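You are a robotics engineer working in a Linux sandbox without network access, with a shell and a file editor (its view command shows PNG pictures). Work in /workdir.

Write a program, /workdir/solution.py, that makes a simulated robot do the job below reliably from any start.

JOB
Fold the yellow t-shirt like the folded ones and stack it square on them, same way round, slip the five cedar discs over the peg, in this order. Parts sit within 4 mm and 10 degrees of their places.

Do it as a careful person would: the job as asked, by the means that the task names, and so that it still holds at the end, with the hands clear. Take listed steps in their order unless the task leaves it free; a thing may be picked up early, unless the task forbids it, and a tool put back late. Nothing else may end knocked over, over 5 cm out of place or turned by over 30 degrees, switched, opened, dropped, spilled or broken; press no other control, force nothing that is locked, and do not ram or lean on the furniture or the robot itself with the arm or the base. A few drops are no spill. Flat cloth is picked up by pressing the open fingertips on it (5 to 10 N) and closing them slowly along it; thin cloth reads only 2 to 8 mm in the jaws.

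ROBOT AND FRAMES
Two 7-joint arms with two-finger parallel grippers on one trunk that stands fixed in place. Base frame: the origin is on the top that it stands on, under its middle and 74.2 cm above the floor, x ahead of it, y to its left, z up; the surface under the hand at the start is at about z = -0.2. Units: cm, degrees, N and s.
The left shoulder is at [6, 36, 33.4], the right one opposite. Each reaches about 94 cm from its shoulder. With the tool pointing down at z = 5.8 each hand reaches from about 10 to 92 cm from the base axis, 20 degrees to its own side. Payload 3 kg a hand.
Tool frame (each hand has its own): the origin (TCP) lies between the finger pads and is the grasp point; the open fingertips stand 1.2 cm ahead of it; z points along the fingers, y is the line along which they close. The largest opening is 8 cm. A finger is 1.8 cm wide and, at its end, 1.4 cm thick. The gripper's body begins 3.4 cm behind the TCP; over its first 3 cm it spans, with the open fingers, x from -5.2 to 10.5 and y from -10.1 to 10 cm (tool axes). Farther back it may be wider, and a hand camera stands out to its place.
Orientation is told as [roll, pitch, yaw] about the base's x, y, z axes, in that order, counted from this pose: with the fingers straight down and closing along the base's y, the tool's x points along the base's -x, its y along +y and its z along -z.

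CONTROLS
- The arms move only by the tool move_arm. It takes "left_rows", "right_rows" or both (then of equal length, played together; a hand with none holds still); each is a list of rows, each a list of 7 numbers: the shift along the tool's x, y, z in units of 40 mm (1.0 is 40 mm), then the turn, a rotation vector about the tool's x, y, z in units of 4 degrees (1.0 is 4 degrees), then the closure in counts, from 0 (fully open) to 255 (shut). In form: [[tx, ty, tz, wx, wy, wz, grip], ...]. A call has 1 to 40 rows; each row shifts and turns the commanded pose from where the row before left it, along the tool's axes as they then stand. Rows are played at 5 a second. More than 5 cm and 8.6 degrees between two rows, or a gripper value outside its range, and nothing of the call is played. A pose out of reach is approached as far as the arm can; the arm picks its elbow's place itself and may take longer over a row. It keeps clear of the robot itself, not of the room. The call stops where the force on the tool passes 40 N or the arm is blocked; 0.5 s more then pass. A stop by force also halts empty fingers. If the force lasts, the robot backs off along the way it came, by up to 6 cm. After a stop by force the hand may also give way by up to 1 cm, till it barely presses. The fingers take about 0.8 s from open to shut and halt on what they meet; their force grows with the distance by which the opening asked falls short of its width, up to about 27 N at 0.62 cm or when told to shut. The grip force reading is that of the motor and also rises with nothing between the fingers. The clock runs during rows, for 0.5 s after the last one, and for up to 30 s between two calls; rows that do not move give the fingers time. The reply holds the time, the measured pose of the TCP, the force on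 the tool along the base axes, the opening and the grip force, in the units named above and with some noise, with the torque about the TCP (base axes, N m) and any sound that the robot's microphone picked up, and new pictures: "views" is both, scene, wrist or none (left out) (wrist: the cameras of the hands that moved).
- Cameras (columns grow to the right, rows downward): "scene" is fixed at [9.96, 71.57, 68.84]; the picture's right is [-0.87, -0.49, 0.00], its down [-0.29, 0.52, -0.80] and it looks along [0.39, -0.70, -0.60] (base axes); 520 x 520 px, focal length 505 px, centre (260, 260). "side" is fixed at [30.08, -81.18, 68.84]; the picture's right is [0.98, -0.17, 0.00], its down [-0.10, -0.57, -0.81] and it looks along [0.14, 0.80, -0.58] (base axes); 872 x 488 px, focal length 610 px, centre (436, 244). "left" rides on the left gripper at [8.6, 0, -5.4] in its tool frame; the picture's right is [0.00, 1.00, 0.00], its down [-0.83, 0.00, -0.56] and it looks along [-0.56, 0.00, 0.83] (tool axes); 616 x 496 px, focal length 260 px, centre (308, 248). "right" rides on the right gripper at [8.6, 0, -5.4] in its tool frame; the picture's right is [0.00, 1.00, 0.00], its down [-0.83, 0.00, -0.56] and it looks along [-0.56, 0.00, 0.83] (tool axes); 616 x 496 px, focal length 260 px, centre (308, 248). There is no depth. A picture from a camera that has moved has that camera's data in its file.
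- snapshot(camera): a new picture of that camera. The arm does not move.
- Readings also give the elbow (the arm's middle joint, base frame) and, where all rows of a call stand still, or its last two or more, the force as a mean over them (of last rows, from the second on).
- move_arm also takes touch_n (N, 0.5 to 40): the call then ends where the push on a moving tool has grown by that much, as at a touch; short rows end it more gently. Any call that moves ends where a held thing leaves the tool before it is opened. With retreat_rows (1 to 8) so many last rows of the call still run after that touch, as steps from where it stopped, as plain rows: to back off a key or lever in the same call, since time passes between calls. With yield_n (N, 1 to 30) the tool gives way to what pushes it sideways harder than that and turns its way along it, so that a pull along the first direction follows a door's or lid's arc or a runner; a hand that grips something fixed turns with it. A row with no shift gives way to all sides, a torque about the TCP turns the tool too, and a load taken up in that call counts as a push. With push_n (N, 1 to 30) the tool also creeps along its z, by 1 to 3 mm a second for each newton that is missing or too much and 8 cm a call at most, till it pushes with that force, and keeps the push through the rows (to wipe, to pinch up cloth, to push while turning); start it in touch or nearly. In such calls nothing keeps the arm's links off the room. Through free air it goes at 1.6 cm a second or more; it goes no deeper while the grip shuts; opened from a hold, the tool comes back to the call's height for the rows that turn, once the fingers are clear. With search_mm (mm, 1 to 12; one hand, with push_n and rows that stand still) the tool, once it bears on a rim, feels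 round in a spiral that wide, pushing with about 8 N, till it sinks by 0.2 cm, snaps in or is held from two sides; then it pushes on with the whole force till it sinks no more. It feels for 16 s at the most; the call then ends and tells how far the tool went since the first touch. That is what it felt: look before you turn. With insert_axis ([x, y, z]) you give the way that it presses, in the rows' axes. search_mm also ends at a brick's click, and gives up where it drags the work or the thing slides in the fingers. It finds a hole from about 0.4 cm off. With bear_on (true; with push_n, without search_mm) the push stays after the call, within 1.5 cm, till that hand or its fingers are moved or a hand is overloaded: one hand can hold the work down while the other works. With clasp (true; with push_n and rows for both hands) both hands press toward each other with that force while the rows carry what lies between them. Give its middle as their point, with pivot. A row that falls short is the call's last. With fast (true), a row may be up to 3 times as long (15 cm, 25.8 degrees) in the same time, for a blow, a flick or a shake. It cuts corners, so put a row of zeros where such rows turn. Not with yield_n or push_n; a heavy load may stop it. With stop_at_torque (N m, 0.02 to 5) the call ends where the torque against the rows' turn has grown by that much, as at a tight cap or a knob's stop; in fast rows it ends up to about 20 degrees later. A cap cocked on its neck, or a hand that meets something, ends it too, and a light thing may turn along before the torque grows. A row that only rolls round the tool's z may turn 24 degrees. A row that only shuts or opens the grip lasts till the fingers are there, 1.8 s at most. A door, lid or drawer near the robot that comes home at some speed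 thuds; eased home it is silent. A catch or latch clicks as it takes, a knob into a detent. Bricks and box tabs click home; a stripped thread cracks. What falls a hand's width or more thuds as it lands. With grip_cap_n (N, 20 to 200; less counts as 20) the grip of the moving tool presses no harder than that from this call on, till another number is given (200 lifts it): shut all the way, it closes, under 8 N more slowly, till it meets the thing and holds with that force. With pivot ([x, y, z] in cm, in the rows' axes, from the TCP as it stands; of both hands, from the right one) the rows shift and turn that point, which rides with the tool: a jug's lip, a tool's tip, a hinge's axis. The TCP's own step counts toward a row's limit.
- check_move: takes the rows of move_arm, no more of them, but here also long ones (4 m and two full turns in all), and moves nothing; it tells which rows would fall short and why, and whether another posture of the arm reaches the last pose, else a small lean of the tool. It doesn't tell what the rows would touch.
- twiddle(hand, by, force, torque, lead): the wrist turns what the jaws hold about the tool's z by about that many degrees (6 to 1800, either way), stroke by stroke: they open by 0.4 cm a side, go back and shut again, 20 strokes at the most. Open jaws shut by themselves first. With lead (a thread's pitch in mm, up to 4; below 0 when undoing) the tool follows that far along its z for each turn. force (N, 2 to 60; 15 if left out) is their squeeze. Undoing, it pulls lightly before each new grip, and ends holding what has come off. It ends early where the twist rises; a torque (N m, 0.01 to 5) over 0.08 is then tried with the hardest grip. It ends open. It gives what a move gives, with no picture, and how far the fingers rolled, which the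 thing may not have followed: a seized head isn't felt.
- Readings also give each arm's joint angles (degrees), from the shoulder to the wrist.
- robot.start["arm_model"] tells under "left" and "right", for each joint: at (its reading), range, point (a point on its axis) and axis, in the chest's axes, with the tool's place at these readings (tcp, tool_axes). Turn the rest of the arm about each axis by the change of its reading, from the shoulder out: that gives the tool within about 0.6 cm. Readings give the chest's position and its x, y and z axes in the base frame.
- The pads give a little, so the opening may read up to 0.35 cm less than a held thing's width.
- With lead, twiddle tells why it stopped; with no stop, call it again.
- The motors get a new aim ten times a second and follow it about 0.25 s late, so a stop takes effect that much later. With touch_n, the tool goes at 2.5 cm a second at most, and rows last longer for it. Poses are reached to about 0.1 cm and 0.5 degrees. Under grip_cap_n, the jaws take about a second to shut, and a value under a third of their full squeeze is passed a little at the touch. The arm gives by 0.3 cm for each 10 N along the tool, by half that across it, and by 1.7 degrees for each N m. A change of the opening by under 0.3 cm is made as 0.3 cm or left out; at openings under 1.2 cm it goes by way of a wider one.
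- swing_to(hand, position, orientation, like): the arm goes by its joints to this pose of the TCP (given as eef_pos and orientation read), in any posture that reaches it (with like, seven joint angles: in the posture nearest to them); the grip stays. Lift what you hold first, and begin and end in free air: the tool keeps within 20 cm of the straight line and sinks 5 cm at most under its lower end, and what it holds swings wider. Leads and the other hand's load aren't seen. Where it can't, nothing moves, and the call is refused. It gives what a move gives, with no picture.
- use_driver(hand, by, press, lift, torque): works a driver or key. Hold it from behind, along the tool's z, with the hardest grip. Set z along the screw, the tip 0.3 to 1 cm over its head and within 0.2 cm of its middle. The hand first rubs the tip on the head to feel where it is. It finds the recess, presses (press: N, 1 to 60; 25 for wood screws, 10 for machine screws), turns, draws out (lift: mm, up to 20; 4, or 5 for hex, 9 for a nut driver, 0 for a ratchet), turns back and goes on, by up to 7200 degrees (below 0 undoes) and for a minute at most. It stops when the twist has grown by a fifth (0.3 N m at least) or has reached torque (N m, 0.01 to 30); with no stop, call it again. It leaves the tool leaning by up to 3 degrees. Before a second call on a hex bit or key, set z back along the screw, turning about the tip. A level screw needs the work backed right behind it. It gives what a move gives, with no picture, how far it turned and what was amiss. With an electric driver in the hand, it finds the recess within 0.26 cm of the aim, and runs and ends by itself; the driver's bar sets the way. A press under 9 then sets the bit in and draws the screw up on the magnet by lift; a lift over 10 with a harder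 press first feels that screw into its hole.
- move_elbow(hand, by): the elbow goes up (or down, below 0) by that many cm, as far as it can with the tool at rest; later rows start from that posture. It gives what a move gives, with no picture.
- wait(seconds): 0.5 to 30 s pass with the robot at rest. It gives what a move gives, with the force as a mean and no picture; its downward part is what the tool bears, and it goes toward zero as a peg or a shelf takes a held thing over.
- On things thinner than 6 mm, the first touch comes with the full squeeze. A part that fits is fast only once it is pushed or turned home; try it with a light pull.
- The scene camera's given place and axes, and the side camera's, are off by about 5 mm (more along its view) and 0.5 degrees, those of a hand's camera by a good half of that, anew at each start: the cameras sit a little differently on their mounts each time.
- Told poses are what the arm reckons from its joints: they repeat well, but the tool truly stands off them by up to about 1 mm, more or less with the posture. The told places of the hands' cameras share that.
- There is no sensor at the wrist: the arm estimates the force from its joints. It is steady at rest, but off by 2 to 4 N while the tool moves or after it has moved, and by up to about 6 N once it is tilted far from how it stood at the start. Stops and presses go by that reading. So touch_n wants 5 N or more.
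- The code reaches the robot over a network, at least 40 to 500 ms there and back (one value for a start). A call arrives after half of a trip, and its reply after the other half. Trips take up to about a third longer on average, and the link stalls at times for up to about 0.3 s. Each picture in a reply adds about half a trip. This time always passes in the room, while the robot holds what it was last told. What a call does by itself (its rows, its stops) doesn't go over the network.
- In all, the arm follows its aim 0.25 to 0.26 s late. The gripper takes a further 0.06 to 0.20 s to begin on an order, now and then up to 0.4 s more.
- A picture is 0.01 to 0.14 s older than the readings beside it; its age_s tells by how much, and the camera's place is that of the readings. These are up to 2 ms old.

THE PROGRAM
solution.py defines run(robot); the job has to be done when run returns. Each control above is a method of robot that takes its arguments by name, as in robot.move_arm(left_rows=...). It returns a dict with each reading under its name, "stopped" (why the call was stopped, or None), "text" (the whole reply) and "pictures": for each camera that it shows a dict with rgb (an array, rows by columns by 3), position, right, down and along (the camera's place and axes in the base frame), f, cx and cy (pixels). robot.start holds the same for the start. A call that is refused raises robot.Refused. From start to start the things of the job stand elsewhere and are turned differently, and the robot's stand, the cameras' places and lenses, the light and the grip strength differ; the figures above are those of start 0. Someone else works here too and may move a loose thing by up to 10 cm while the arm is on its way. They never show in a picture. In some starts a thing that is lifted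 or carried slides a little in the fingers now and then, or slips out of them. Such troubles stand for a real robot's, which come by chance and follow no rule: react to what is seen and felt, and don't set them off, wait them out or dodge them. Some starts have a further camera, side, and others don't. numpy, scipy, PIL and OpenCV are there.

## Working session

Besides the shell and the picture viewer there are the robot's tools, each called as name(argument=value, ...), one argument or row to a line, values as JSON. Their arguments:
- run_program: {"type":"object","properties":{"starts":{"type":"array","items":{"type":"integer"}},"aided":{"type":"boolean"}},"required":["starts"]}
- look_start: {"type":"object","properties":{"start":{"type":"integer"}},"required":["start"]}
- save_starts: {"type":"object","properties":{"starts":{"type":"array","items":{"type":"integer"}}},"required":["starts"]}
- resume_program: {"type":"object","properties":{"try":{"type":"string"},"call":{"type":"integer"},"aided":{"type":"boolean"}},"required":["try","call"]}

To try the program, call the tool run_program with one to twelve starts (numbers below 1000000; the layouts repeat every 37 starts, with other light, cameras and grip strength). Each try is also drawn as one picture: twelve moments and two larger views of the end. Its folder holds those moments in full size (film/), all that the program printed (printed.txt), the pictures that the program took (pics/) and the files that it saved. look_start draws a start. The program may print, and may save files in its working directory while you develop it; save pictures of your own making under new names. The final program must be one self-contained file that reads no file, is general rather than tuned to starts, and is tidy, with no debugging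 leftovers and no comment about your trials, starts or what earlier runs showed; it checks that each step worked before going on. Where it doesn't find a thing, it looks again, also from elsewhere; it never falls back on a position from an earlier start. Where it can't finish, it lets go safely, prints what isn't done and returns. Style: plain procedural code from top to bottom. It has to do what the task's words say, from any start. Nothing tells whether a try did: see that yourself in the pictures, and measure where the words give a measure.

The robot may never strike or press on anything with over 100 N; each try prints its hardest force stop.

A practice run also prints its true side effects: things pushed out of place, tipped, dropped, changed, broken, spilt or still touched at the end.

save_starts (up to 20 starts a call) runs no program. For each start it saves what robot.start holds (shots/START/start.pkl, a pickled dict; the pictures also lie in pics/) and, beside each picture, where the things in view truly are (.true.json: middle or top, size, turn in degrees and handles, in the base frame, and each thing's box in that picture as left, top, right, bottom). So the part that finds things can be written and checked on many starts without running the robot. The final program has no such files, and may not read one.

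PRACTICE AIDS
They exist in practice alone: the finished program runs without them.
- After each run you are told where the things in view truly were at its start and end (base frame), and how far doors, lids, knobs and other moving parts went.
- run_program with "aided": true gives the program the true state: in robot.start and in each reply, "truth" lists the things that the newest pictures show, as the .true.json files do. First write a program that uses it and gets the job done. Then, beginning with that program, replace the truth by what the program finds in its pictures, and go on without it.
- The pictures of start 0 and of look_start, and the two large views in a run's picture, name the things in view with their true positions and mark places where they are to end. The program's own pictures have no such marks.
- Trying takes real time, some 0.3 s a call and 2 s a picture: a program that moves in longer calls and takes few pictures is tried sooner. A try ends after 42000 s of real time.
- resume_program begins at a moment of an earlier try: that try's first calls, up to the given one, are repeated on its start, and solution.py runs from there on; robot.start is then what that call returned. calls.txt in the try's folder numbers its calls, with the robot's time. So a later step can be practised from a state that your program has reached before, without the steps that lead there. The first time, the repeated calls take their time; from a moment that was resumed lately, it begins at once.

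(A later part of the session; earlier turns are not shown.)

run_program(
  starts=[492,493,495,496,498,505,507,509,510,519,522,523],
)

```text
start 492: the program ran to its end; ended at 722 s after 336 calls; force stops 0; side effects: none; picture: runs/052_start492/film.png
truly, at the start (base frame, cm): yellow t-shirt middle [62.1, -34.8, 3.0], its own corners (two of the hem, then the upper outer ends) [[58.8, -35.6, 0.7], [61.2, -36.6, 0.0], [66.9, -44.1, 0.0], [60.5, -24.6, 0.1]], the middle of its top edge [66.6, -33.6, 0.1], 21% lying open; cedar disc middle [28.3, -1.5, 1.4], turned 56.0 degrees; cedar disc middle [27.5, 8.4, 1.5], turned 100.0 degrees; cedar disc middle [26.4, 14.9, 1.5], turned 100.0 degrees; cedar disc middle [25.3, 21.4, 1.5], turned 100.0 degrees; cedar disc middle [24.1, 27.9, 1.5], turned 100.0 degrees; folded green t-shirt middle [52.7, 24.5, 3.8], turned 101.0 degrees; folded blue t-shirt middle [52.7, 25.3, 1.7], turned 98.0 degrees; washing board middle [48.6, 24.3, 4.7], turned 100.0 degrees; orange towel middle [54.8, 52.6, 2.4], its own corners [[53.7, 60.6, 0.4], [45.4, 49.1, 1.4], [64.5, 49.2, 0.2], [50.4, 58.0, 5.3]], 24% lying open
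truly, at the end (base frame, cm): yellow t-shirt middle [55.6, 25.0, 6.4], its own corners (two of the hem, then the upper outer ends) [[48.3, 22.8, 5.9], [45.1, 26.5, 5.8], [52.0, 23.0, 6.4], [51.6, 27.3, 7.0]], the middle of its top edge [45.0, 24.2, 5.0], 26% lying open; cedar disc middle [34.4, 21.9, 1.5], turned 162.0 degrees; cedar disc middle [34.4, 21.9, 3.1], turned 148.0 degrees; cedar disc middle [34.4, 21.9, 4.7], turned 168.0 degrees; cedar disc middle [34.4, 21.9, 6.3], turned 167.0 degrees; cedar disc middle [34.4, 21.9, 7.9], turned 168.0 degrees; folded green t-shirt middle [52.8, 24.5, 3.8], turned 101.0 degrees; washing board middle [48.7, 24.3, 4.7], turned 100.0 degrees; folded blue t-shirt middle [52.7, 25.4, 1.7], turned 98.0 degrees; cedar board middle [26.4, 14.9, 0.3], turned 100.0 degrees; orange towel middle [54.8, 52.6, 2.4], its own corners [[53.7, 60.6, 0.4], [45.4, 49.1, 1.4], [64.5, 49.2, 0.2], [50.4, 58.0, 5.3]], 24% lying open

start 493: the program ran to its end; ended at 832 s after 404 calls; force stops 0; side effects: none; picture: runs/052_start493/film.png
truly, at the start (base frame, cm): yellow t-shirt middle [47.8, -36.9, 2.2], its own corners (two of the hem, then the upper outer ends) [[44.5, -37.3, 0.0], [46.8, -38.5, -0.7], [51.6, -46.6, -0.7], [47.4, -26.6, -0.7]], the middle of its top edge [52.5, -36.2, -0.7], 22% lying open; cedar disc middle [17.1, -5.1, 0.8], turned 95.0 degrees; cedar disc middle [16.6, 1.5, 0.8], turned 95.0 degrees; cedar disc middle [14.2, 8.0, 0.8], turned 91.0 degrees; cedar disc middle [13.2, 14.0, 0.8], turned 175.0 degrees; cedar disc middle [11.2, 20.6, 0.5], turned 9.0 degrees; folded green t-shirt middle [43.1, 15.3, 3.1], turned 96.0 degrees; folded blue t-shirt middle [43.2, 16.1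, 1.0], turned 93.0 degrees; orange towel middle [47.8, 43.1, 1.6], its own corners [[47.5, 51.1, -0.4], [38.2, 40.4, 0.6], [57.2, 38.8, -0.6], [43.9, 48.8, 4.5]], 24% lying open; washing board middle [39.0, 15.4, 4.0], turned 95.0 degrees
truly, at the end (base frame, cm): yellow t-shirt middle [43.6, 15.5, 5.5], its own corners (two of the hem, then the upper outer ends) [[36.9, 12.4, 4.4], [35.6, 18.9, 4.7], [37.7, 12.3, 5.0], [37.3, 19.1, 5.6]], the middle of its top edge [32.3, 14.2, 4.3], 27% lying open; cedar disc middle [24.6, 14.3, 0.8], turned -178.0 degrees; cedar disc middle [24.7, 14.3, 2.4], turned 162.0 degrees; cedar disc middle [24.7, 14.3, 4.0], turned -169.0 degrees; cedar disc middle [24.7, 14.3, 5.6], turned -115.0 degrees; cedar disc middle [24.7, 14.4, 7.2], turned 68.0 degrees; folded green t-shirt middle [43.2, 15.3, 3.1], turned 96.0 degrees; washing board middle [39.1, 15.5, 4.0], turned 94.0 degrees; folded blue t-shirt middle [43.2, 16.1, 1.0], turned 93.0 degrees; cedar board middle [16.1, 8.1, -0.4], turned 94.0 degrees; orange towel middle [47.8, 43.1, 1.6], its own corners [[47.5, 51.1, -0.4], [38.2, 40.4, 0.6], [57.2, 38.8, -0.6], [43.9, 48.8, 4.5]], 24% lying open

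start 495: the program ran to its end; ended at 749 s after 323 calls; force stops 0; side effects: none; picture: runs/052_start495/film.png
truly, at the start (base frame, cm): yellow t-shirt middle [23.5, -66.8, 2.1], its own corners (two of the hem, then the upper outer ends) [[20.1, -67.3, -0.2], [22.5, -68.5, -0.9], [27.6, -76.4, -0.9], [22.7, -56.5, -0.8]], the middle of its top edge [28.1, -66.0, -0.8], 21% lying open; cedar disc middle [6.8, -15.3, 0.6], turned -178.0 degrees; cedar disc middle [8.1, -9.3, 0.6], turned -166.0 degrees; cedar disc middle [11.4, -4.3, 0.6], turned 76.0 degrees; cedar disc middle [13.0, 2.1, 0.6], turned 76.0 degrees; cedar disc middle [12.7, 7.8, 0.6], turned 160.0 degrees; folded green t-shirt middle [39.4, -6.2, 2.9], turned 77.0 degrees; folded blue t-shirt middle [39.7, -5.4, 0.8], turned 74.0 degrees; orange towel middle [52.7, 18.6, 1.5], its own corners [[55.0, 26.4, -0.5], [42.7, 19.2, 0.5], [60.2, 11.6, -0.7], [50.9, 25.3, 4.4]], 24% lying open; washing board middle [35.5, -4.7, 3.8], turned 76.0 degrees
truly, at the end (base frame, cm): yellow t-shirt middle [39.6, -6.0, 5.5], its own corners (two of the hem, then the upper outer ends) [[30.2, -9.5, 5.4], [34.0, -2.8, 5.1], [33.9, -4.8, 5.1], [34.6, -6.8, 5.9]], the middle of its top edge [28.8, -4.0, 4.1], 27% lying open; cedar disc middle [21.4, -1.2, 2.2], turned -62.0 degrees; cedar disc middle [21.5, -1.2, 0.6], turned -82.0 degrees; cedar disc middle [21.5, -1.2, 7.0], turned 176.0 degrees; cedar disc middle [21.6, -1.2, 5.4], turned 146.0 degrees; cedar disc middle [21.4, -1.2, 3.8], turned -100.0 degrees; folded green t-shirt middle [39.4, -6.2, 2.9], turned 77.0 degrees; washing board middle [35.6, -4.7, 3.8], turned 76.0 degrees; folded blue t-shirt middle [39.7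, -5.4, 0.8], turned 75.0 degrees; cedar board middle [11.4, -4.3, -0.6], turned 76.0 degrees; orange towel middle [52.7, 18.6, 1.5], its own corners [[55.0, 26.4, -0.5], [42.7, 19.2, 0.5], [60.2, 11.6, -0.7], [50.9, 25.3, 4.4]], 24% lying open

start 496: the program ran to its end; ended at 2374 s after 840 calls; force stops 2, the hardest at 40 N; side effects: none; picture: runs/052_start496/film.png
truly, at the start (base frame, cm): yellow t-shirt middle [40.1, -46.9, 2.6], its own corners (two of the hem, then the upper outer ends) [[36.8, -47.7, 0.4], [39.3, -48.7, -0.3], [45.1, -56.0, -0.3], [38.3, -36.7, -0.3]], the middle of its top edge [44.6, -45.6, -0.2], 22% lying open; cedar disc middle [16.4, -8.0, 0.9], turned 39.0 degrees; cedar disc middle [18.4, 0.4, 1.1], turned 175.0 degrees; cedar disc middle [23.3, 6.9, 1.2], turned 76.0 degrees; cedar disc middle [25.0, 13.3, 1.2], turned 76.0 degrees; cedar disc middle [26.6, 19.7, 1.2], turned 76.0 degrees; folded green t-shirt middle [51.3, 5.0, 3.5], turned 77.0 degrees; folded blue t-shirt middle [51.6, 5.8, 1.4], turned 74.0 degrees; washing board middle [47.5, 6.4, 4.4], turned 76.0 degrees; orange towel middle [64.6, 29.8, 2.1], its own corners [[66.9, 37.5, 0.1], [54.6, 30.4, 1.1], [72.1, 22.7, -0.1], [62.8, 36.5, 4.9]], 24% lying open; cedar board middle [23.3, 6.9, 0.0], turned 76.0 degrees
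truly, at the end (base frame, cm): yellow t-shirt middle [52.2, 5.0, 6.0], its own corners (two of the hem, then the upper outer ends) [[43.2, 6.9, 4.7], [49.7, 15.1, 4.6], [47.5, 2.9, 7.1], [48.6, 8.1, 5.0]], the middle of its top edge [42.0, 8.6, 4.7], 26% lying open; cedar disc middle [33.6, 10.0, 1.2], turned 119.0 degrees; cedar disc middle [33.6, 10.0, 6.0], turned -109.0 degrees; cedar disc middle [33.6, 10.0, 2.8], turned 146.0 degrees; cedar disc middle [33.5, 9.9, 4.4], turned 151.0 degrees; cedar disc middle [33.5, 10.1, 7.6], turned 146.0 degrees; folded green t-shirt middle [51.4, 5.0, 3.5], turned 77.0 degrees; washing board middle [47.5, 6.4, 4.4], turned 76.0 degrees; folded blue t-shirt middle [51.7, 5.8, 1.4], turned 74.0 degrees; cedar board middle [23.3, 6.9, 0.0], turned 76.0 degrees; orange towel middle [64.6, 29.8, 2.1], its own corners [[66.9, 37.5, 0.1], [54.6, 30.4, 1.1], [72.1, 22.7, -0.1], [62.8, 36.5, 4.9]], 24% lying open

start 498: the program ran to its end; ended at 937 s after 345 calls; force stops 0; side effects: none; picture: runs/052_start498/film.png
truly, at the start (base frame, cm): yellow t-shirt middle [68.1, -28.5, 2.3], its own corners (two of the hem, then the upper outer ends) [[65.7, -30.9, 0.1], [68.3, -30.4, -0.6], [77.0, -33.7, -0.6], [61.3, -20.6, -0.6]], the middle of its top edge [71.3, -25.0, -0.6], 22% lying open; cedar disc middle [20.7, -9.3, 0.9], turned 123.0 degrees; cedar disc middle [17.1, -3.7, 0.9], turned 123.0 degrees; cedar disc middle [13.6, 1.8, 0.9], turned 123.0 degrees; cedar disc middle [10.0, 7.4, 0.9], turned 123.0 degrees; cedar disc middle [6.4, 12.9, 0.9], turned 123.0 degrees; folded green t-shirt middle [34.1, 21.0, 3.2], turned 124.0 degrees
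truly, at the end (base frame, cm): yellow t-shirt middle [34.0, 21.3, 5.6], its own corners (two of the hem, then the upper outer ends) [[29.1, 13.5, 4.9], [27.0, 18.3, 5.2], [28.7, 17.6, 5.1], [32.1, 19.7, 5.2]], the middle of its top edge [26.2, 14.4, 4.5], 28% lying open; cedar disc middle [18.3, 11.4, 0.9], turned -161.0 degrees; cedar disc middle [18.3, 11.3, 2.5], turned -161.0 degrees; cedar disc middle [18.2, 11.4, 5.7], turned -162.0 degrees; cedar disc middle [18.2, 11.3, 4.1], turned -160.0 degrees; cedar disc middle [18.2, 11.4, 7.3], turned -162.0 degrees; folded green t-shirt middle [34.1, 21.0, 3.2], turned 124.0 degrees; washing board middle [30.4, 19.2, 4.1], turned 123.0 degrees; folded blue t-shirt middle [33.8, 21.8, 1.1], turned 121.0 degrees; cedar board middle [13.6, 1.8, -0.3], turned 123.0 degrees; orange towel middle [25.0, 47.7, 1.7], its own corners [[20.9, 54.6, -0.3], [17.8, 40.8, 0.7], [35.3, 48.3, -0.5], [18.9, 50.9, 4.6]], 24% lying open

start 505: the program ran to its end; ended at 2221 s after 794 calls; force stops 3, the hardest at 279 N; side effects: gw pile was pushed out of place; gw pile was pushed out of place; picture: runs/052_start505/film.png
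truly, at the start (base frame, cm): yellow t-shirt middle [39.7, -71.0, 2.7], its own corners (two of the hem, then the upper outer ends) [[36.4, -71.6, 0.4], [38.8, -72.7, -0.3], [44.1, -80.4, -0.3], [38.7, -60.7, -0.2]], the middle of its top edge [44.3, -70.0, -0.2], 22% lying open; cedar disc middle [20.4, -20.0, 1.2], turned 75.0 degrees; cedar disc middle [22.1, -13.6, 1.2], turned 75.0 degrees; cedar disc middle [20.2, -5.6, 0.9], turned 142.0 degrees; cedar disc middle [25.5, -0.8, 1.2], turned 75.0 degrees; cedar disc middle [27.6, 9.2, 1.0], turned 88.0 degrees; folded green t-shirt middle [51.8, -9.5, 3.5], turned 76.0 degrees; folded blue t-shirt middle [52.1, -8.7, 1.4], turned 74.0 degrees; washing board middle [47.9, -7.9, 4.4], turned 75.0 degrees; orange towel middle [65.4, 15.2, 2.1], its own corners [[67.8, 22.9, 0.1], [55.4, 15.9, 1.1], [72.8, 8.0, -0.1], [63.7, 21.9, 5.0]], 24% lying open
truly, at the end (base frame, cm): yellow t-shirt middle [58.6, -10.9, 6.1], its own corners (two of the hem, then the upper outer ends) [[48.8, -13.5, 4.7], [52.8, -3.6, 4.8], [52.7, -11.6, 6.2], [55.0, -3.8, 5.9]], the middle of its top edge [47.6, -8.0, 4.7], 26% lying open; cedar disc middle [34.1, -4.2, 1.2], turned 168.0 degrees; cedar disc middle [40.7, -32.0, 1.5], turned 78.0 degrees; cedar disc middle [19.6, -5.1, 0.4], turned 138.0 degrees; cedar disc middle [32.9, -19.3, 0.4], turned 49.0 degrees; cedar disc middle [28.0, 8.4, 0.4], turned 116.0 degrees; cedar board middle [39.6, -25.1, 0.6], turned 84.0 degrees; washing board middle [48.0, -7.9, 4.4], turned 75.0 degrees; folded green t-shirt middle [57.8, -9.4, 3.5], turned 73.0 degrees; folded blue t-shirt middle [54.9, -4.1, 1.4], turned 78.0 degrees
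Not done: not all five discs are on the peg.

start 507: the program ran to its end; ended at 928 s after 355 calls; force stops 0; side effects: none; picture: runs/052_start507/film.png
truly, at the start (base frame, cm): yellow t-shirt middle [52.1, -58.4, 2.9], its own corners (two of the hem, then the upper outer ends) [[48.7, -57.9, 0.6], [50.7, -59.7, -0.1], [53.3, -68.7, -0.1], [54.3, -48.3, 0.0]], the middle of its top edge [56.8, -58.9, 0.0], 21% lying open; cedar disc middle [29.7, -21.1, 1.1], turned -125.0 degrees; cedar disc middle [28.8, -12.4, 1.4], turned 115.0 degrees; cedar disc middle [28.9, -4.6, 1.4], turned 81.0 degrees; cedar disc middle [26.2, 2.6, 1.1], turned -130.0 degrees; cedar disc middle [28.1, 10.5, 1.3], turned -63.0 degrees; folded green t-shirt middle [57.0, -4.0, 3.7], turned 82.0 degrees; folded blue t-shirt middle [57.2, -3.2, 1.6], turned 80.0 degrees; washing board middle [53.0, -2.9, 4.6], turned 81.0 degrees; cedar board middle [28.9, -4.6, 0.2], turned 81.0 degrees; orange towel middle [68.0, 21.9, 2.3], its own corners [[69.6, 29.8, 0.3], [58.0, 21.6, 1.3], [76.1, 15.5, 0.1], [65.6, 28.4, 5.2]], 24% lying open
truly, at the end (base frame, cm): yellow t-shirt middle [57.3, -4.1, 6.3], its own corners (two of the hem, then the upper outer ends) [[48.8, -6.7, 5.2], [48.4, -0.1, 5.6], [53.9, -4.1, 7.4], [54.3, -2.9, 5.8]], the middle of its top edge [46.2, -0.6, 4.9], 27% lying open; cedar disc middle [38.8, -0.5, 1.4], turned -63.0 degrees; cedar disc middle [38.6, -0.4, 3.0], turned -164.0 degrees; cedar disc middle [38.7, -0.5, 4.6], turned 159.0 degrees; cedar disc middle [38.7, -0.4, 6.2], turned -52.0 degrees; cedar disc middle [38.7, -0.4, 7.8], turned 25.0 degrees; folded green t-shirt middle [57.0, -4.0, 3.7], turned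 82.0 degrees; washing board middle [53.0, -2.8, 4.6], turned 81.0 degrees; folded blue t-shirt middle [57.2, -3.1, 1.6], turned 79.0 degrees; cedar board middle [29.0, -4.6, 0.2], turned 81.0 degrees; orange towel middle [68.0, 21.9, 2.3], its own corners [[69.6, 29.8, 0.3], [58.0, 21.6, 1.3], [76.1, 15.5, 0.1], [65.6, 28.4, 5.2]], 24% lying open

start 509: the program ran to its end; ended at 952 s after 444 calls; force stops 1, the hardest at 40 N; side effects: none; picture: runs/052_start509/film.png
truly, at the start (base frame, cm): yellow t-shirt middle [38.6, -65.0, 2.8], its own corners (two of the hem, then the upper outer ends) [[35.2, -65.6, 0.6], [37.7, -66.7, -0.1], [42.9, -74.5, -0.1], [37.5, -54.7, -0.1]], the middle of its top edge [43.2, -64.0, -0.1], 21% lying open; cedar disc middle [13.7, -15.6, 1.4], turned 79.0 degrees; cedar disc middle [15.0, -9.1, 1.4], turned 79.0 degrees; cedar disc middle [16.9, -1.5, 1.4], turned 9.0 degrees; cedar disc middle [20.2, 3.8, 1.4], turned -19.0 degrees; cedar disc middle [18.7, 10.3, 1.4], turned 79.0 degrees; folded green t-shirt middle [44.2, -2.9, 3.7], turned 80.0 degrees; folded blue t-shirt middle [44.5, -2.1, 1.6], turned 78.0 degrees; washing board middle [40.3, -1.7, 4.6], turned 79.0 degrees; orange towel middle [56.1, 22.6, 2.3], its own corners [[57.9, 30.5, 0.3], [46.1, 22.7, 1.2], [64.0, 16.0, 0.1], [53.9, 29.2, 5.1]], 24% lying open
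truly, at the end (base frame, cm): yellow t-shirt middle [43.1, -2.6, 6.0], its own corners (two of the hem, then the upper outer ends) [[37.3, -2.4, 4.9], [36.4, 1.7, 5.5], [36.2, -2.1, 5.1], [37.2, 2.8, 5.9]], the middle of its top edge [32.5, -1.2, 4.3], 27% lying open; cedar disc middle [37.5, -27.9, 1.9], turned 73.0 degrees; cedar disc middle [26.1, 1.1, 1.4], turned 172.0 degrees; cedar disc middle [26.1, 1.1, 3.0], turned 100.0 degrees; cedar disc middle [25.5, 8.0, 2.4], turned -94.0 degrees; cedar disc middle [37.9, -31.5, 1.0], turned -6.0 degrees; cedar board middle [42.3, -15.1, 4.8], turned 68.0 degrees; folded green t-shirt middle [44.3, -2.9, 3.7], turned 80.0 degrees; folded blue t-shirt middle [44.5, -2.1, 1.6], turned 78.0 degrees; washing board middle [40.3, -1.7, 4.6], turned 79.0 degrees
Not done: not all five discs are on the peg.

start 510: the program ran to its end; ended at 853 s after 377 calls; force stops 0; side effects: none; picture: runs/052_start510/film.png
truly, at the start (base frame, cm): yellow t-shirt middle [60.8, -33.1, 2.9], its own corners (two of the hem, then the upper outer ends) [[57.8, -34.8, 0.7], [60.5, -35.0, 0.0], [68.0, -40.7, 0.0], [56.5, -23.7, 0.0]], the middle of its top edge [64.8, -30.7, 0.0], 21% lying open; cedar disc middle [23.8, -3.2, 1.5], turned -108.0 degrees; cedar disc middle [25.3, 6.0, 1.5], turned -134.0 degrees; cedar disc middle [17.3, 12.6, 1.2], turned 0.0 degrees; cedar disc middle [20.8, 19.8, 1.5], turned -26.0 degrees; cedar disc middle [17.1, 27.0, 1.3], turned -162.0 degrees; folded green t-shirt middle [47.0, 22.8, 3.8], turned 106.0 degrees; folded blue t-shirt middle [46.9, 23.7, 1.7], turned 103.0 degrees; washing board middle [42.9, 22.3, 4.7], turned 105.0 degrees; orange towel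 middle [46.7, 51.0, 2.4], its own corners [[45.0, 58.9, 0.4], [37.7, 46.7, 1.3], [56.7, 48.4, 0.2], [41.9, 56.0, 5.2]], 24% lying open
truly, at the end (base frame, cm): yellow t-shirt middle [47.8, 23.0, 6.2], its own corners (two of the hem, then the upper outer ends) [[39.3, 18.0, 5.4], [38.8, 22.8, 5.4], [42.5, 21.1, 7.3], [44.9, 21.8, 7.1]], the middle of its top edge [37.1, 21.4, 5.0], 25% lying open; cedar disc middle [28.9, 18.7, 1.5], turned -35.0 degrees; cedar disc middle [28.9, 18.6, 3.1], turned -63.0 degrees; cedar disc middle [28.9, 18.7, 4.7], turned 72.0 degrees; cedar disc middle [28.8, 18.7, 6.3], turned 43.0 degrees; cedar disc middle [28.8, 18.7, 7.9], turned -94.0 degrees; folded green t-shirt middle [46.9, 22.9, 3.8], turned 106.0 degrees; washing board middle [42.9, 22.3, 4.7], turned 105.0 degrees; folded blue t-shirt middle [46.8, 23.7, 1.7], turned 103.0 degrees; cedar board middle [21.6, 11.1, 0.3], turned 105.0 degrees; orange towel middle [46.7, 51.0, 2.4], its own corners [[45.0, 58.9, 0.4], [37.7, 46.7, 1.3], [56.7, 48.4, 0.2], [41.9, 56.0, 5.2]], 24% lying open

start 519: the program ran to its end; ended at 776 s after 328 calls; force stops 0; side effects: none; picture: runs/052_start519/film.png
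truly, at the start (base frame, cm): yellow t-shirt middle [38.8, -49.5, 2.6], its own corners (two of the hem, then the upper outer ends) [[35.6, -50.6, 0.4], [38.2, -51.3, -0.3], [44.6, -58.1, -0.3], [36.1, -39.5, -0.3]], the middle of its top edge [43.2, -47.8, -0.3], 22% lying open; cedar disc middle [15.9, -8.3, 0.9], turned 80.0 degrees; cedar disc middle [19.2, -1.5, 1.2], turned 13.0 degrees; cedar disc middle [22.1, 6.8, 1.2], turned 79.0 degrees; cedar disc middle [23.4, 13.2, 1.2], turned 79.0 degrees; cedar disc middle [24.6, 19.7, 1.2], turned 79.0 degrees; folded green t-shirt middle [50.1, 6.4, 3.5], turned 80.0 degrees; folded blue t-shirt middle [50.4, 7.2, 1.4], turned 78.0 degrees; washing board middle [46.2, 7.7, 4.4], turned 79.0 degrees; orange towel middle [62.1, 31.9, 2.0], its own corners [[63.9, 39.8, 0.0], [52.1, 32.0, 1.0], [70.0, 25.3, -0.2], [59.9, 38.5, 4.9]], 24% lying open; cedar board middle [22.1, 6.8, 0.0], turned 79.0 degrees
truly, at the end (base frame, cm): yellow t-shirt middle [51.9, 5.7, 6.1], its own corners (two of the hem, then the upper outer ends) [[44.3, 5.4, 5.1], [47.0, 13.1, 5.7], [45.9, 2.2, 7.1], [45.7, 8.9, 4.6]], the middle of its top edge [41.3, 7.8, 5.0], 26% lying open; cedar disc middle [32.3, 10.2, 1.2], turned 137.0 degrees; cedar disc middle [32.3, 10.3, 2.8], turned 86.0 degrees; cedar disc middle [32.3, 10.3, 4.4], turned 152.0 degrees; cedar disc middle [32.3, 10.3, 6.0], turned 149.0 degrees; cedar disc middle [32.2, 10.3, 7.6], turned 150.0 degrees; folded green t-shirt middle [50.4, 6.4, 3.5], turned 81.0 degrees; washing board middle [46.5, 7.6, 4.4], turned 79.0 degrees; folded blue t-shirt middle [50.7, 7.2, 1.4], turned 78.0 degrees; cedar board middle [22.1, 6.8, 0.0], turned 79.0 degrees; orange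 towel middle [62.1, 31.9, 2.0], its own corners [[63.9, 39.8, 0.0], [52.1, 32.0, 1.0], [70.0, 25.3, -0.2], [59.9, 38.5, 4.9]], 24% lying open

start 522: the program ran to its end; ended at 1194 s after 437 calls; force stops 0; side effects: none; picture: runs/052_start522/film.png
truly, at the start (base frame, cm): yellow t-shirt middle [42.7, -47.7, 2.6], its own corners (two of the hem, then the upper outer ends) [[39.3, -47.3, 0.4], [41.3, -49.1, -0.3], [43.9, -58.1, -0.3], [44.8, -37.6, -0.2]], the middle of its top edge [47.4, -48.2, -0.2], 21% lying open; cedar disc middle [18.6, 1.9, 1.2], turned -54.0 degrees; cedar disc middle [22.4, 7.8, 1.2], turned 77.0 degrees; cedar disc middle [20.7, 14.5, 1.1], turned -89.0 degrees; cedar disc middle [25.4, 20.7, 1.2], turned 77.0 degrees; cedar disc middle [28.4, 30.7, 0.9], turned -89.0 degrees; folded green t-shirt middle [51.9, 13.0, 3.5], turned 78.0 degrees; orange towel middle [64.7, 38.1, 2.1], its own corners [[66.8, 45.9, 0.1], [54.7, 38.5, 1.1], [72.3, 31.2, -0.1], [62.7, 44.8, 4.9]], 24% lying open; folded blue t-shirt middle [52.2, 13.8, 1.4], turned 76.0 degrees; washing board middle [48.0, 14.4, 4.4], turned 77.0 degrees
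truly, at the end (base frame, cm): yellow t-shirt middle [51.7, 13.0, 6.1], its own corners (two of the hem, then the upper outer ends) [[45.2, 15.1, 4.7], [45.9, 17.8, 5.0], [45.0, 11.7, 6.1], [45.5, 18.4, 5.8]], the middle of its top edge [41.2, 15.2, 4.9], 26% lying open; cedar disc middle [34.0, 17.7, 1.2], turned 9.0 degrees; cedar disc middle [34.0, 17.7, 2.8], turned 142.0 degrees; cedar disc middle [34.1, 17.6, 4.4], turned -22.0 degrees; cedar disc middle [33.9, 17.7, 6.0], turned 141.0 degrees; cedar disc middle [33.9, 17.6, 7.6], turned -22.0 degrees; folded green t-shirt middle [51.9, 13.0, 3.5], turned 78.0 degrees; washing board middle [48.1, 14.4, 4.4], turned 77.0 degrees; folded blue t-shirt middle [52.2, 13.8, 1.4], turned 76.0 degrees; cedar board middle [23.9, 14.3, 0.0], turned 77.0 degrees; orange towel middle [64.7, 38.1, 2.1], its own corners [[66.8, 45.9, 0.1], [54.7, 38.5, 1.1], [72.3, 31.2, -0.1], [62.7, 44.8, 4.9]], 24% lying open

start 523: the program ran to its end; ended at 1343 s after 517 calls; force stops 2, the hardest at 53 N; side effects: none; picture: runs/052_start523/film.png
truly, at the start (base frame, cm): yellow t-shirt middle [43.1, -39.0, 2.7], its own corners (two of the hem, then the upper outer ends) [[39.7, -38.3, 0.5], [41.6, -40.2, -0.2], [43.7, -49.3, -0.2], [45.8, -29.0, -0.1]], the middle of its top edge [47.7, -39.7, -0.1], 21% lying open; cedar disc middle [24.1, 6.1, 1.0], turned 89.0 degrees; cedar disc middle [25.5, 16.3, 1.3], turned 76.0 degrees; cedar disc middle [27.1, 22.7, 1.3], turned 76.0 degrees; cedar disc middle [28.8, 29.1, 1.3], turned 76.0 degrees; cedar disc middle [30.4, 35.5, 1.3], turned 76.0 degrees; folded green t-shirt middle [55.1, 20.7, 3.6], turned 77.0 degrees; folded blue t-shirt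 middle [55.4, 21.5, 1.5], turned 74.0 degrees; washing board middle [51.2, 22.2, 4.5], turned 76.0 degrees; cedar board middle [27.1, 22.7, 0.1], turned 76.0 degrees; orange towel middle [68.5, 45.5, 2.2], its own corners [[70.8, 53.2, 0.2], [58.5, 46.1, 1.2], [76.0, 38.4, 0.0], [66.7, 52.2, 5.0]], 24% lying open
truly, at the end (base frame, cm): yellow t-shirt middle [56.6, 20.1, 6.2], its own corners (two of the hem, then the upper outer ends) [[48.9, 15.3, 5.0], [50.4, 25.5, 4.9], [49.0, 17.4, 5.3], [52.8, 20.5, 6.1]], the middle of its top edge [44.6, 21.3, 4.8], 25% lying open; cedar disc middle [37.4, 25.6, 1.3], turned 154.0 degrees; cedar disc middle [37.3, 25.7, 2.9], turned 135.0 degrees; cedar disc middle [37.4, 25.6, 4.5], turned 136.0 degrees; cedar disc middle [37.4, 25.7, 6.1], turned 125.0 degrees; cedar disc middle [37.5, 25.7, 7.7], turned 134.0 degrees; folded green t-shirt middle [55.3, 20.6, 3.6], turned 77.0 degrees; washing board middle [51.4, 22.1, 4.5], turned 76.0 degrees; folded blue t-shirt middle [55.5, 21.4, 1.5], turned 74.0 degrees; cedar board middle [27.2, 22.9, 0.1], turned 76.0 degrees; orange towel middle [68.5, 45.5, 2.2], its own corners [[70.8, 53.2, 0.2], [58.5, 46.1, 1.2], [76.0, 38.4, 0.0], [66.7, 52.2, 5.0]], 24% lying open
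```

```bash
cd /workdir && ls runs | tail -14 && python3 dev/lg.py 052 505 509 | cut -c1-220 | tail -150
```

```text
050_start491
051_start0
052_start492
052_start493
052_start495
052_start496
052_start498
052_start505
052_start507
052_start509
052_start510
052_start519
052_start522
052_start523
== 505 
o03 e1.19/1 sleeves+1L c9 (82>91) r-33 Ltip0.9@14 
o04 e0.31/0 diagonal+1R c3 (46>90) r-33 Lhand1.3@14 
o05 e0.41/0 edge-1R c20 (134>88) r36 Ltip1.2@2 {l:the other arm} {the right upper arm leant on something, up to 4 N'} 
o06 e0.49/1 edge+1R c68 (70>96) r-33 Llim0.7@2 Lhand-0.2@2 arms1.3@14 {l:the robot's body} {l:the other arm} 
o07 e0.97/0 sleeves+1L c39 (94>100) r-30 Rlim1.3@0 Rbent0.8@2 arms0.8@2 Ltip0.9@14 {l:the robot's body} 
o08 e0.27/0 edge+1R c13 (99>89) r-40 Ltip0.9@14 
o09 e0.22/-1 edge+1R c30 (88>91) r-43 Lhand1.3@2 Ltip0.9@14 
o10 e0.35/1 crease-1R c185 (88>87) r32 Lhand0.1@14 arms0.9@8 Ltip0.9@14 
o11 fold c40 (85>85) r-14 Lhand-0.2@2 Ltip1.1@12 
o12 STRIP True [17.3, 45.2] widths [16.4, 16.7, 17.2, 17.0, 17.1] dot [-1.8, 10.4] fold c13 (176>78) r20 arms0.5@4 REF {stopped in row 11 (left hand): the held thing left} 
o13 FINAL fault 2.4 at [-0.6, -1.1] 4.0 size [23.2, 18.1] fill 0.88 None None 
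o14 CUT 
o16 sleeves+1L c16 (78>88) r-33 Llim1.0@2 Ltip0.9@14 
o17 e0.92/-1 sleeves+1L c41 (42>93) r-32 Rself1.1@1 Rbent0.2@2 Ltip0.9@14 {l:the robot's body} 
o18 e0.68/0 diagonal+1R c7 (54>92) r-32 
o19 e0.70/0 edge+1R c12 (121>77) r-40 Ltip0.9@14 
o20 e0.48/0 edge+1R c22 (71>84) r-37 Llim1.3@8 Ltip0.9@14 
o21 e0.36/0 edge+1R c29 (69>89) r-43 Llim1.1@8 Rlim1.3@16 Ltip0.9@14 
o22 e0.35/-1 edge+1R c17 (84>88) r-40 Ltip0.9@14 
o23 e0.35/0 edge+1R c14 (78>90) r-40 arms1.1@16 Ltip1.3@14 {l:the other arm} 
o24 e0.56/1 diagonal+1R c15 (133>94) r-32 Ltip0.7@2 
o25 e0.79/0 sleeves+1L c11 (65>90) r-33 Ltip0.9@14 
o26 e0.41/0 diagonal+1R c11 (59>93) r-28 Ltip0.9@14 {stopped in row 10 (left hand): the force on the to} 
o27 e1.11/0 sleeves+1L c9 (95>88) r-33 Ltip1.2@14 {l:the robot's body} {l:the other arm} REF {l:the other arm} 
o28 e1.05/0 sleeves+1L c9 (84>90) r-32 arms1.2@2 Ltip1.3@2 {l:the robot's body} 
o29 e0.21/0 edge+1R c34 (131>92) r-37 Ltip0.8@2 {l:the robot's body} 
o30 e1.11/1 sleeves+1L c20 (102>104) r-31 Rbent1.0@2 Ltip1.2@2 {l:the robot's body} 
o31 e0.73/0 sleeves+1L c5 (98>90) r-33 {l:the robot's body} 
o32 e0.34/1 crease-1R c132 (68>80) r32 Lhand0.3@14 Ltip0.9@14 
o33 fold c11 (81>81) r-14 Lhand1.0@2 Rbent1.3@2 
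o34 STRIP True [16.7, 44.7] widths [16.4, 15.8, 15.4, 15.9, 16.6] dot [-1.1, 10.5] fold c20 (171>77) r21 arms0.2@4 REF 
o35 FINAL fault 1.8 at [0.5, -0.2] -1.0 size [23.1, 18.2] fill 0.87 None None grip_centred False [7.97, 6.5] {stopped in row 5 (right hand): the force on the to} grip_centred False [7.97, 6.47] {stopped in row 10 (right 
== 509 
o03 e1.33/0 sleeves+1L c1 (93>90) r-33 
o04 e0.24/0 diagonal-1R c2 (55>97) r-32 
o05 e0.18/1 edge-1R c18 (140>81) r33 Rtip1.3@14 
o06 e0.23/1 crease-1R c22 (84>88) r33 Rtip0.9@14 
o07 fold c8 (88>88) r-14 
o08 STRIP True [17.0, 45.0] widths [16.7, 16.6, 16.4, 16.4, 16.4] dot [-0.6, 11.0] fold c10 (177>79) r20 arms0.7@4 {stopped in row 11 (left hand): the held thing left} 
o09 FINAL fault 1.7 at [-1.1, 0.4] 0.0 size [22.0, 19.8] fill 0.88 None None grip_centred False [7.96, 7.99] fetch_disc False [7.96, 5.58] {stopped in row 2 (right hand): the force on the to} fetch_disc False [7.96, 5.64
```

```bash
cd /workdir && ls runs/052_start509 runs/052_start505 | head -120 && cat src/6_discs.py src/7_run.py
```

```text
runs/052_start505:
calls.txt
film
film.png
final1.png
final2.png
log.txt
m03.pkl
m04.pkl
m05.pkl
m06.pkl
m07.pkl
m08.pkl
m09.pkl
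m10.pkl
m11.pkl
m12.pkl
m16.pkl
m17.pkl
m18.pkl
m19.pkl
m20.pkl
m21.pkl
m22.pkl
m23.pkl
m24.pkl
m25.pkl
m26.pkl
m27.pkl
m28.pkl
m29.pkl
m30.pkl
m31.pkl
m32.pkl
m33.pkl
m34.pkl
o01.pkl
o01.png
o02.pkl
o02.png
o03.pkl
o03.png
o04.pkl
o04.png
o05.pkl
o05.png
o06.pkl
o06.png
o07.pkl
o07.png
o08.pkl
o08.png
o09.pkl
o09.png
o10.pkl
o10.png
o11.pkl
o11.png
o12.pkl
o12.png
o13.pkl
o13.png
o14.pkl
o14.png
o15.pkl
o15.png
o16.pkl
o16.png
o17.pkl
o17.png
o18.pkl
o18.png
o19.pkl
o19.png
o20.pkl
o20.png
o21.pkl
o21.png
o22.pkl
o22.png
o23.pkl
o23.png
o24.pkl
o24.png
o25.pkl
o25.png
o26.pkl
o26.png
o27.pkl
o27.png
o28.pkl
o28.png
o29.pkl
o29.png
o30.pkl
o30.png
o31.pkl
o31.png
o32.pkl
o32.png
o33.pkl
o33.png
o34.pkl
o34.png
o35.pkl
o35.png
pics
printed.txt
solution.py
world.pkl

runs/052_start509:
calls.txt
film
film.png
final1.png
log.txt
m03.pkl
m04.pkl
m05.pkl


# ---------------------------------------------------------------- the discs

def strain(room):
    return 1.4 * np.maximum(0, 2.5 - room) ** 2


def make_way_for(hand):
    other = OTHER[hand]
    azimuth = -100 * np.sign(MID_YAW[other])
    aside = place(other, SHOULDER[other][:2] + 34 * unit(azimuth), 36, azimuth)
    if not is_at(other, aside):
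        swing(other, aside)


def locate_peg():
    """Find the peg from two views half a turn apart. They also tell how far the right camera sits off its told place."""
    make_way_for("right")
    yaws, peg, seen = np.arange(0, 180, 15), world["peg"], []
    yaw = yaws[np.argmax(np.minimum(*[leeway("right", eye_pose("right", peg, 27, yaws + turn, 34.2)) for turn in (0, 180)]))]
    for turn in (0, 180):
        swing("right", eye_pose("right", peg, 27, yaw + turn, 34.2))
        for _ in range(4):
            go({"right": eye_pose("right", peg, 27, yaw + turn, 34.2)}, gap=8)
            aim, peg = peg, find_peg(picture("right"), peg, 5)
            if peg is None:
                return False
            if length(peg - aim) < 0.4:
                break
        seen.append(peg)
    world["peg"] = np.mean(seen, axis=0)
    world["camera_shift"]["right"] += np.clip((world["peg"] - peg) @ measured_axes("right"), -1, 1)
    return True


def view_of(spot):
    make_way_for("right")
    return view_from_above("right", spot, 38, 0)


def loose_discs(pic, on_rim):
    for spots in [False, True] if on_rim else [False]:
        discs = [disc for disc in find_discs(pic, 2.2, spots) if length(disc - world["peg"][:2]) > 2.4
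                 and length(disc - pic["position"][:2]) < 28 and sample(world["obstacles"]["pile"][0], disc) < 0]
        if discs:
            break
    return discs


def look_for_discs(everywhere):
    """Locate the peg anew if it has moved, and find the discs that lie loose round it or farther off."""
    pic = view_of(world["peg"])
    peg = find_peg(pic, world["peg"], 12)
    if peg is not None and length(peg - world["peg_from_above"]) > 0.2:
        world["peg"] = peg
        locate_peg()
        pic = view_of(world["peg"])
        peg = find_peg(pic, world["peg"], 2)
        world["peg_from_above"] = world["peg"] if peg is None else peg
    discs = [disc + (world["peg"] - world["peg_from_above"])[:2] for disc in loose_discs(pic, everywhere)]
    around = frame_at(world["peg"][:2], heading(world["work"][1]))
    for offset in [(-5, -25), (-5, 18), (18, -24), (18, 10), (5, -50), (-16, -14)]:
        if everywhere and not discs:
            discs = loose_discs(view_of(out_of(around, offset)), True)
    return discs


def stood_off(q, by):
    """A pose shifted the way that the hand leans."""
    return q + np.r_[by * min(length(q[4:]) / 20, 1) * unit(heading(q[4:])), 0, 0, 0, 0]


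def way_down(q):
    """Stops from high over a disc down to it: along the fingers, and more steeply at the end."""
    return [raised(backed(q, 13 / np.cos(np.radians(length(q[4:])))), 2.5), raised(backed(q, 1.2), 1.4), q]


def shortfall(hand, way):
    return world["robot"].check_move(**{hand + "_rows": rows_through(hand, np.array(way))})["text"]


def plan_grasp(discs, failed):
    """A hand and a pose for picking up one of the discs, with the fingers and the hand clear of all else."""
    yaw, lean = (g.ravel() for g in np.meshgrid(np.arange(0, 360, 6), (0, 12, -12, 24, -19, -24, -28, 35, 44)))
    choices = []
    for index, disc in enumerate(discs):
        others = np.array([np.r_[other, world["table_z"] + 1.6] for other in discs if other is not disc] + [(0, 0, -50)])
        for hand in HANDS:
            poses = place(hand, disc, world["table_z"] + 1.6, yaw, lean[:, None] * unit(yaw))
            lowest = (HULL @ np.swapaxes(tool_axes(poses), -1, -2))[..., 2].min(-1) + 1.6
            crowded = np.maximum(0, DISC_RADIUS + 1 - clearance(poses, others, 5.6))
            costs = (3 * strain(leeway(hand, poses) + 0.5) + 25 * crowded ** 2 + 1000 * (lowest < 0.3)
                     + abs(lean) / 8 + 5 * (hand == "left") + 2 * index)
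            for _, missed in filter(lambda grasp: grasp[0] == hand and length(grasp[1][:2] - disc) < 1.5, failed):
                costs += 15 + 60 * (length(wrap(poses[:, 3:] - missed[3:])) < 25)
            choices += [(costs[i], hand, poses[i]) for i in np.argsort(costs)[:30] if costs[i] < 250]
    for _, hand, q in sorted(choices, key=lambda choice: choice[0]):
        make_way_for(hand)
        if "no clear posture" not in shortfall(hand, way_down(stood_off(q, 1.3))[::2]):
            return hand, q
    return None


def has_disc(hand):
    return world["gap"][hand] == 0 and reading(hand, "finger_gap") > 0.85 * DISC_HEIGHT


def come_over_disc(hand, q, top):
    """Come over a disc and look once more. Gives the pose put right (None if the disc is gone), and whether its hole shows."""
    grip([hand], [8])
    if swing(hand, way_down(q)[0]):
        pic = picture(hand)
        for on_rim in (False, True):
            for disc in sorted(find_discs(pic, top - 0.6 * on_rim, on_rim), key=lambda found: length(found - q[:2])):
                if length(disc - q[:2]) < 3 - 0.6 * on_rim:
                    return np.r_[disc, q[2:]], not on_rim
    return None, False


def lower_to_disc(hand, q, opening):
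    """Lower the fingers until they touch or are at the pose. Gives the fingertips' height over the table."""
    if go(*[{hand: stop} for stop in way_down(q)[:-1]], speed=2.5, gap=opening, touch_n=12) and touch_down(hand, q):
        go({hand: raised(pose(hand), 0.1)})
    return pose(hand)[2] - TIP - world["table_z"]


def set_disc_down(hand, spot):
    """Carry the disc to the bare spot and put it down there, level as it was picked up."""
    now = pose(hand)
    turns = np.arange(-180, 180, 15)
    poses = place(hand, spot, world["table_z"] + 3.2, now[3] + turns, length(now[4:]) * unit(heading(now[4:]) + turns))
    q = poses[np.argmin(strain(leeway(hand, poses) - 3) + abs(poses[:, 3] - now[3]) / 100)]
    go(*[{hand: stop} for stop in way_down(now)[1::-1]], speed=16)
    if has_disc(hand) and swing(hand, raised(q, 14)) and has_disc(hand):
        go({hand: q}, speed=16)
    if has_disc(hand) and touch_down(hand, raised(pose(hand), q[2] - 2.2 - pose(hand)[2])):
        go({hand: raised(pose(hand), 0.15)})
    held = has_disc(hand)
    let_go([hand], 5.6)
    return held and length(pose(hand)[:2] - spot[:2]) < 7


def fetch_disc(hand, q, spot):
    """Pick a disc up and bring it to the bare spot. Close to the robot, the fingers take it with their front edges."""
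    q = come_over_disc(hand, q, 2.2)[0]
    for short in [] if q is None else np.arange(0, 1.7, 0.15):
        if "fall short" not in shortfall(hand, way_down(stood_off(q, short))):
            if lower_to_disc(hand, stood_off(q, short), 5.6) < 1.8:
                grip([hand], [4.5, 0, 0])
            if has_disc(hand):
                return set_disc_down(hand, spot)
            let_go([hand], 5.6)
            break
    return False


def grip_centred(disc, spot):
    """Take the disc at the bare spot, centring it in the right hand by closing twice, a quarter turn apart.

    A disc that stands on its rim is leant over instead, so that it falls flat."""
    make_way_for("right")
    q, flat = come_over_disc("right", np.r_[disc, world["table_z"] + TIP + 0.2, spot[3:]], DISC_HEIGHT)
    if q is None:
        return False
    if lower_to_disc("right", q, 6.5) < 0.6:
        grip(["right"], [4.5, 4, 0, 6.5])
        go({"right": pose("right") - (0, 0, 0, 90, 0, 0)}, turn=80)
        grip(["right"], [4.5, 4, 0, 0])
    now, width = pose("right"), reading("right", "finger_gap")
    if has_disc("right") and flat and abs(width - 2 * DISC_RADIUS) < 0.45:
        return True
    if has_disc("right") and not flat:
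        lean = 33 * unit(now[3] + 90) if width < 3.4 else 42 * unit(now[3])
        go({"right": raised(now, 2.5)}, {"right": np.r_[raised(now, 1.9)[:4], lean]}, speed=8)
    let_go(["right"], width + 1.8 if has_disc("right") else 6.5)
    return False


def slip_over_peg(spot):
    """Bring the held disc over the peg, feel it on, and let it go as far down as the hand gets."""
    peg, now = world["peg"], pose("right")
    on_top = place("right", peg, now[2] + PEG_TOP, heading(peg - SHOULDER["right"]) + 45)
    if go({"right": raised(now, PEG_TOP + 3)}, {"right": raised(on_top, 3)}, {"right": raised(on_top, 1)}):
        for feeling in ({}, {"search_mm": 4}):
            if has_disc("right") and touch_down("right", raised(on_top, -1.2)) and pose("right")[2] > on_top[2] - 0.5:
                grip(["right"], [0] * 8, push_n=7, **feeling)
        for _ in range(3):
            if has_disc("right") and -2 < pose("right")[2] - on_top[2] < -0.5:
                touch_down("right", raised(pose("right"), peg[2] - 2.7 - pose("right")[2]))
    on_peg = has_disc("right") and pose("right")[2] < on_top[2] - 0.9 and length(pose("right")[:2] - peg[:2]) < 1.5
    if has_disc("right") and not on_peg:
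        set_disc_down("right", spot)
        locate_peg()
    else:
        let_go(["right"], 5.6)
    return on_peg


def thread_discs():
    """Slip the discs over the peg, one by one. True if all are on it."""
    for name, top in (("low", BOARD_TOP), ("pile", PILE_TOP + 3.5)):
        world["obstacles"][name] = (world["obstacles"][name][0], top)
    world["peg_from_above"] = world["peg"] + (0, 0, 1)
    spot, failed, count, worked = bare_spot(world["free"]), [], 0, True
    for _ in range(3 * DISCS):
        discs = [] if worked else [disc for disc in loose_discs(view_of(spot), True) if length(disc - spot[:2]) < 12]
        discs += [disc for disc in look_for_discs(count < DISCS and not discs) if all(length(disc - seen) > 2.5 for seen in discs)]
        if not discs:
            break
        discs.sort(key=lambda disc: length(disc - spot[:2]))
        disc, worked = discs[0], length(discs[0] - spot[:2]) < 2
        if not worked:
            disc, grasp = spot[:2], plan_grasp(discs, failed)
            worked = grasp is not None and fetch_disc(*grasp, spot)
            if grasp is not None and not worked:
                failed.append(grasp)
        worked = worked and grip_centred(disc, spot) and slip_over_peg(spot)
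        count += worked
    return count >= DISCS and not discs


# ---------------------------------------------------------------- the job

def run(robot):
    world.update(robot=robot, reply=robot.start, gap=dict.fromkeys(HANDS, 8), table_z=0.0, obstacles={}, lay_costs={},
                 camera_shift={hand: np.zeros(3) for hand in HANDS}, moves_left=60, missed=0, creases=0, tried=[], last_tip=np.inf)
    found = survey()
    if not found:
        print("The pile, the peg or the shirt wasn't found.")
    fault = fold_shirt() if found else np.inf
    if fault > NEAT:
        print("Not done: the shirt isn't folded and stacked squarely.")
    if not (np.isfinite(fault) and thread_discs()):
        print("Not done: not all five discs are on the peg.")
    look_from({hand: clear_of_work(hand) for hand in HANDS})
```

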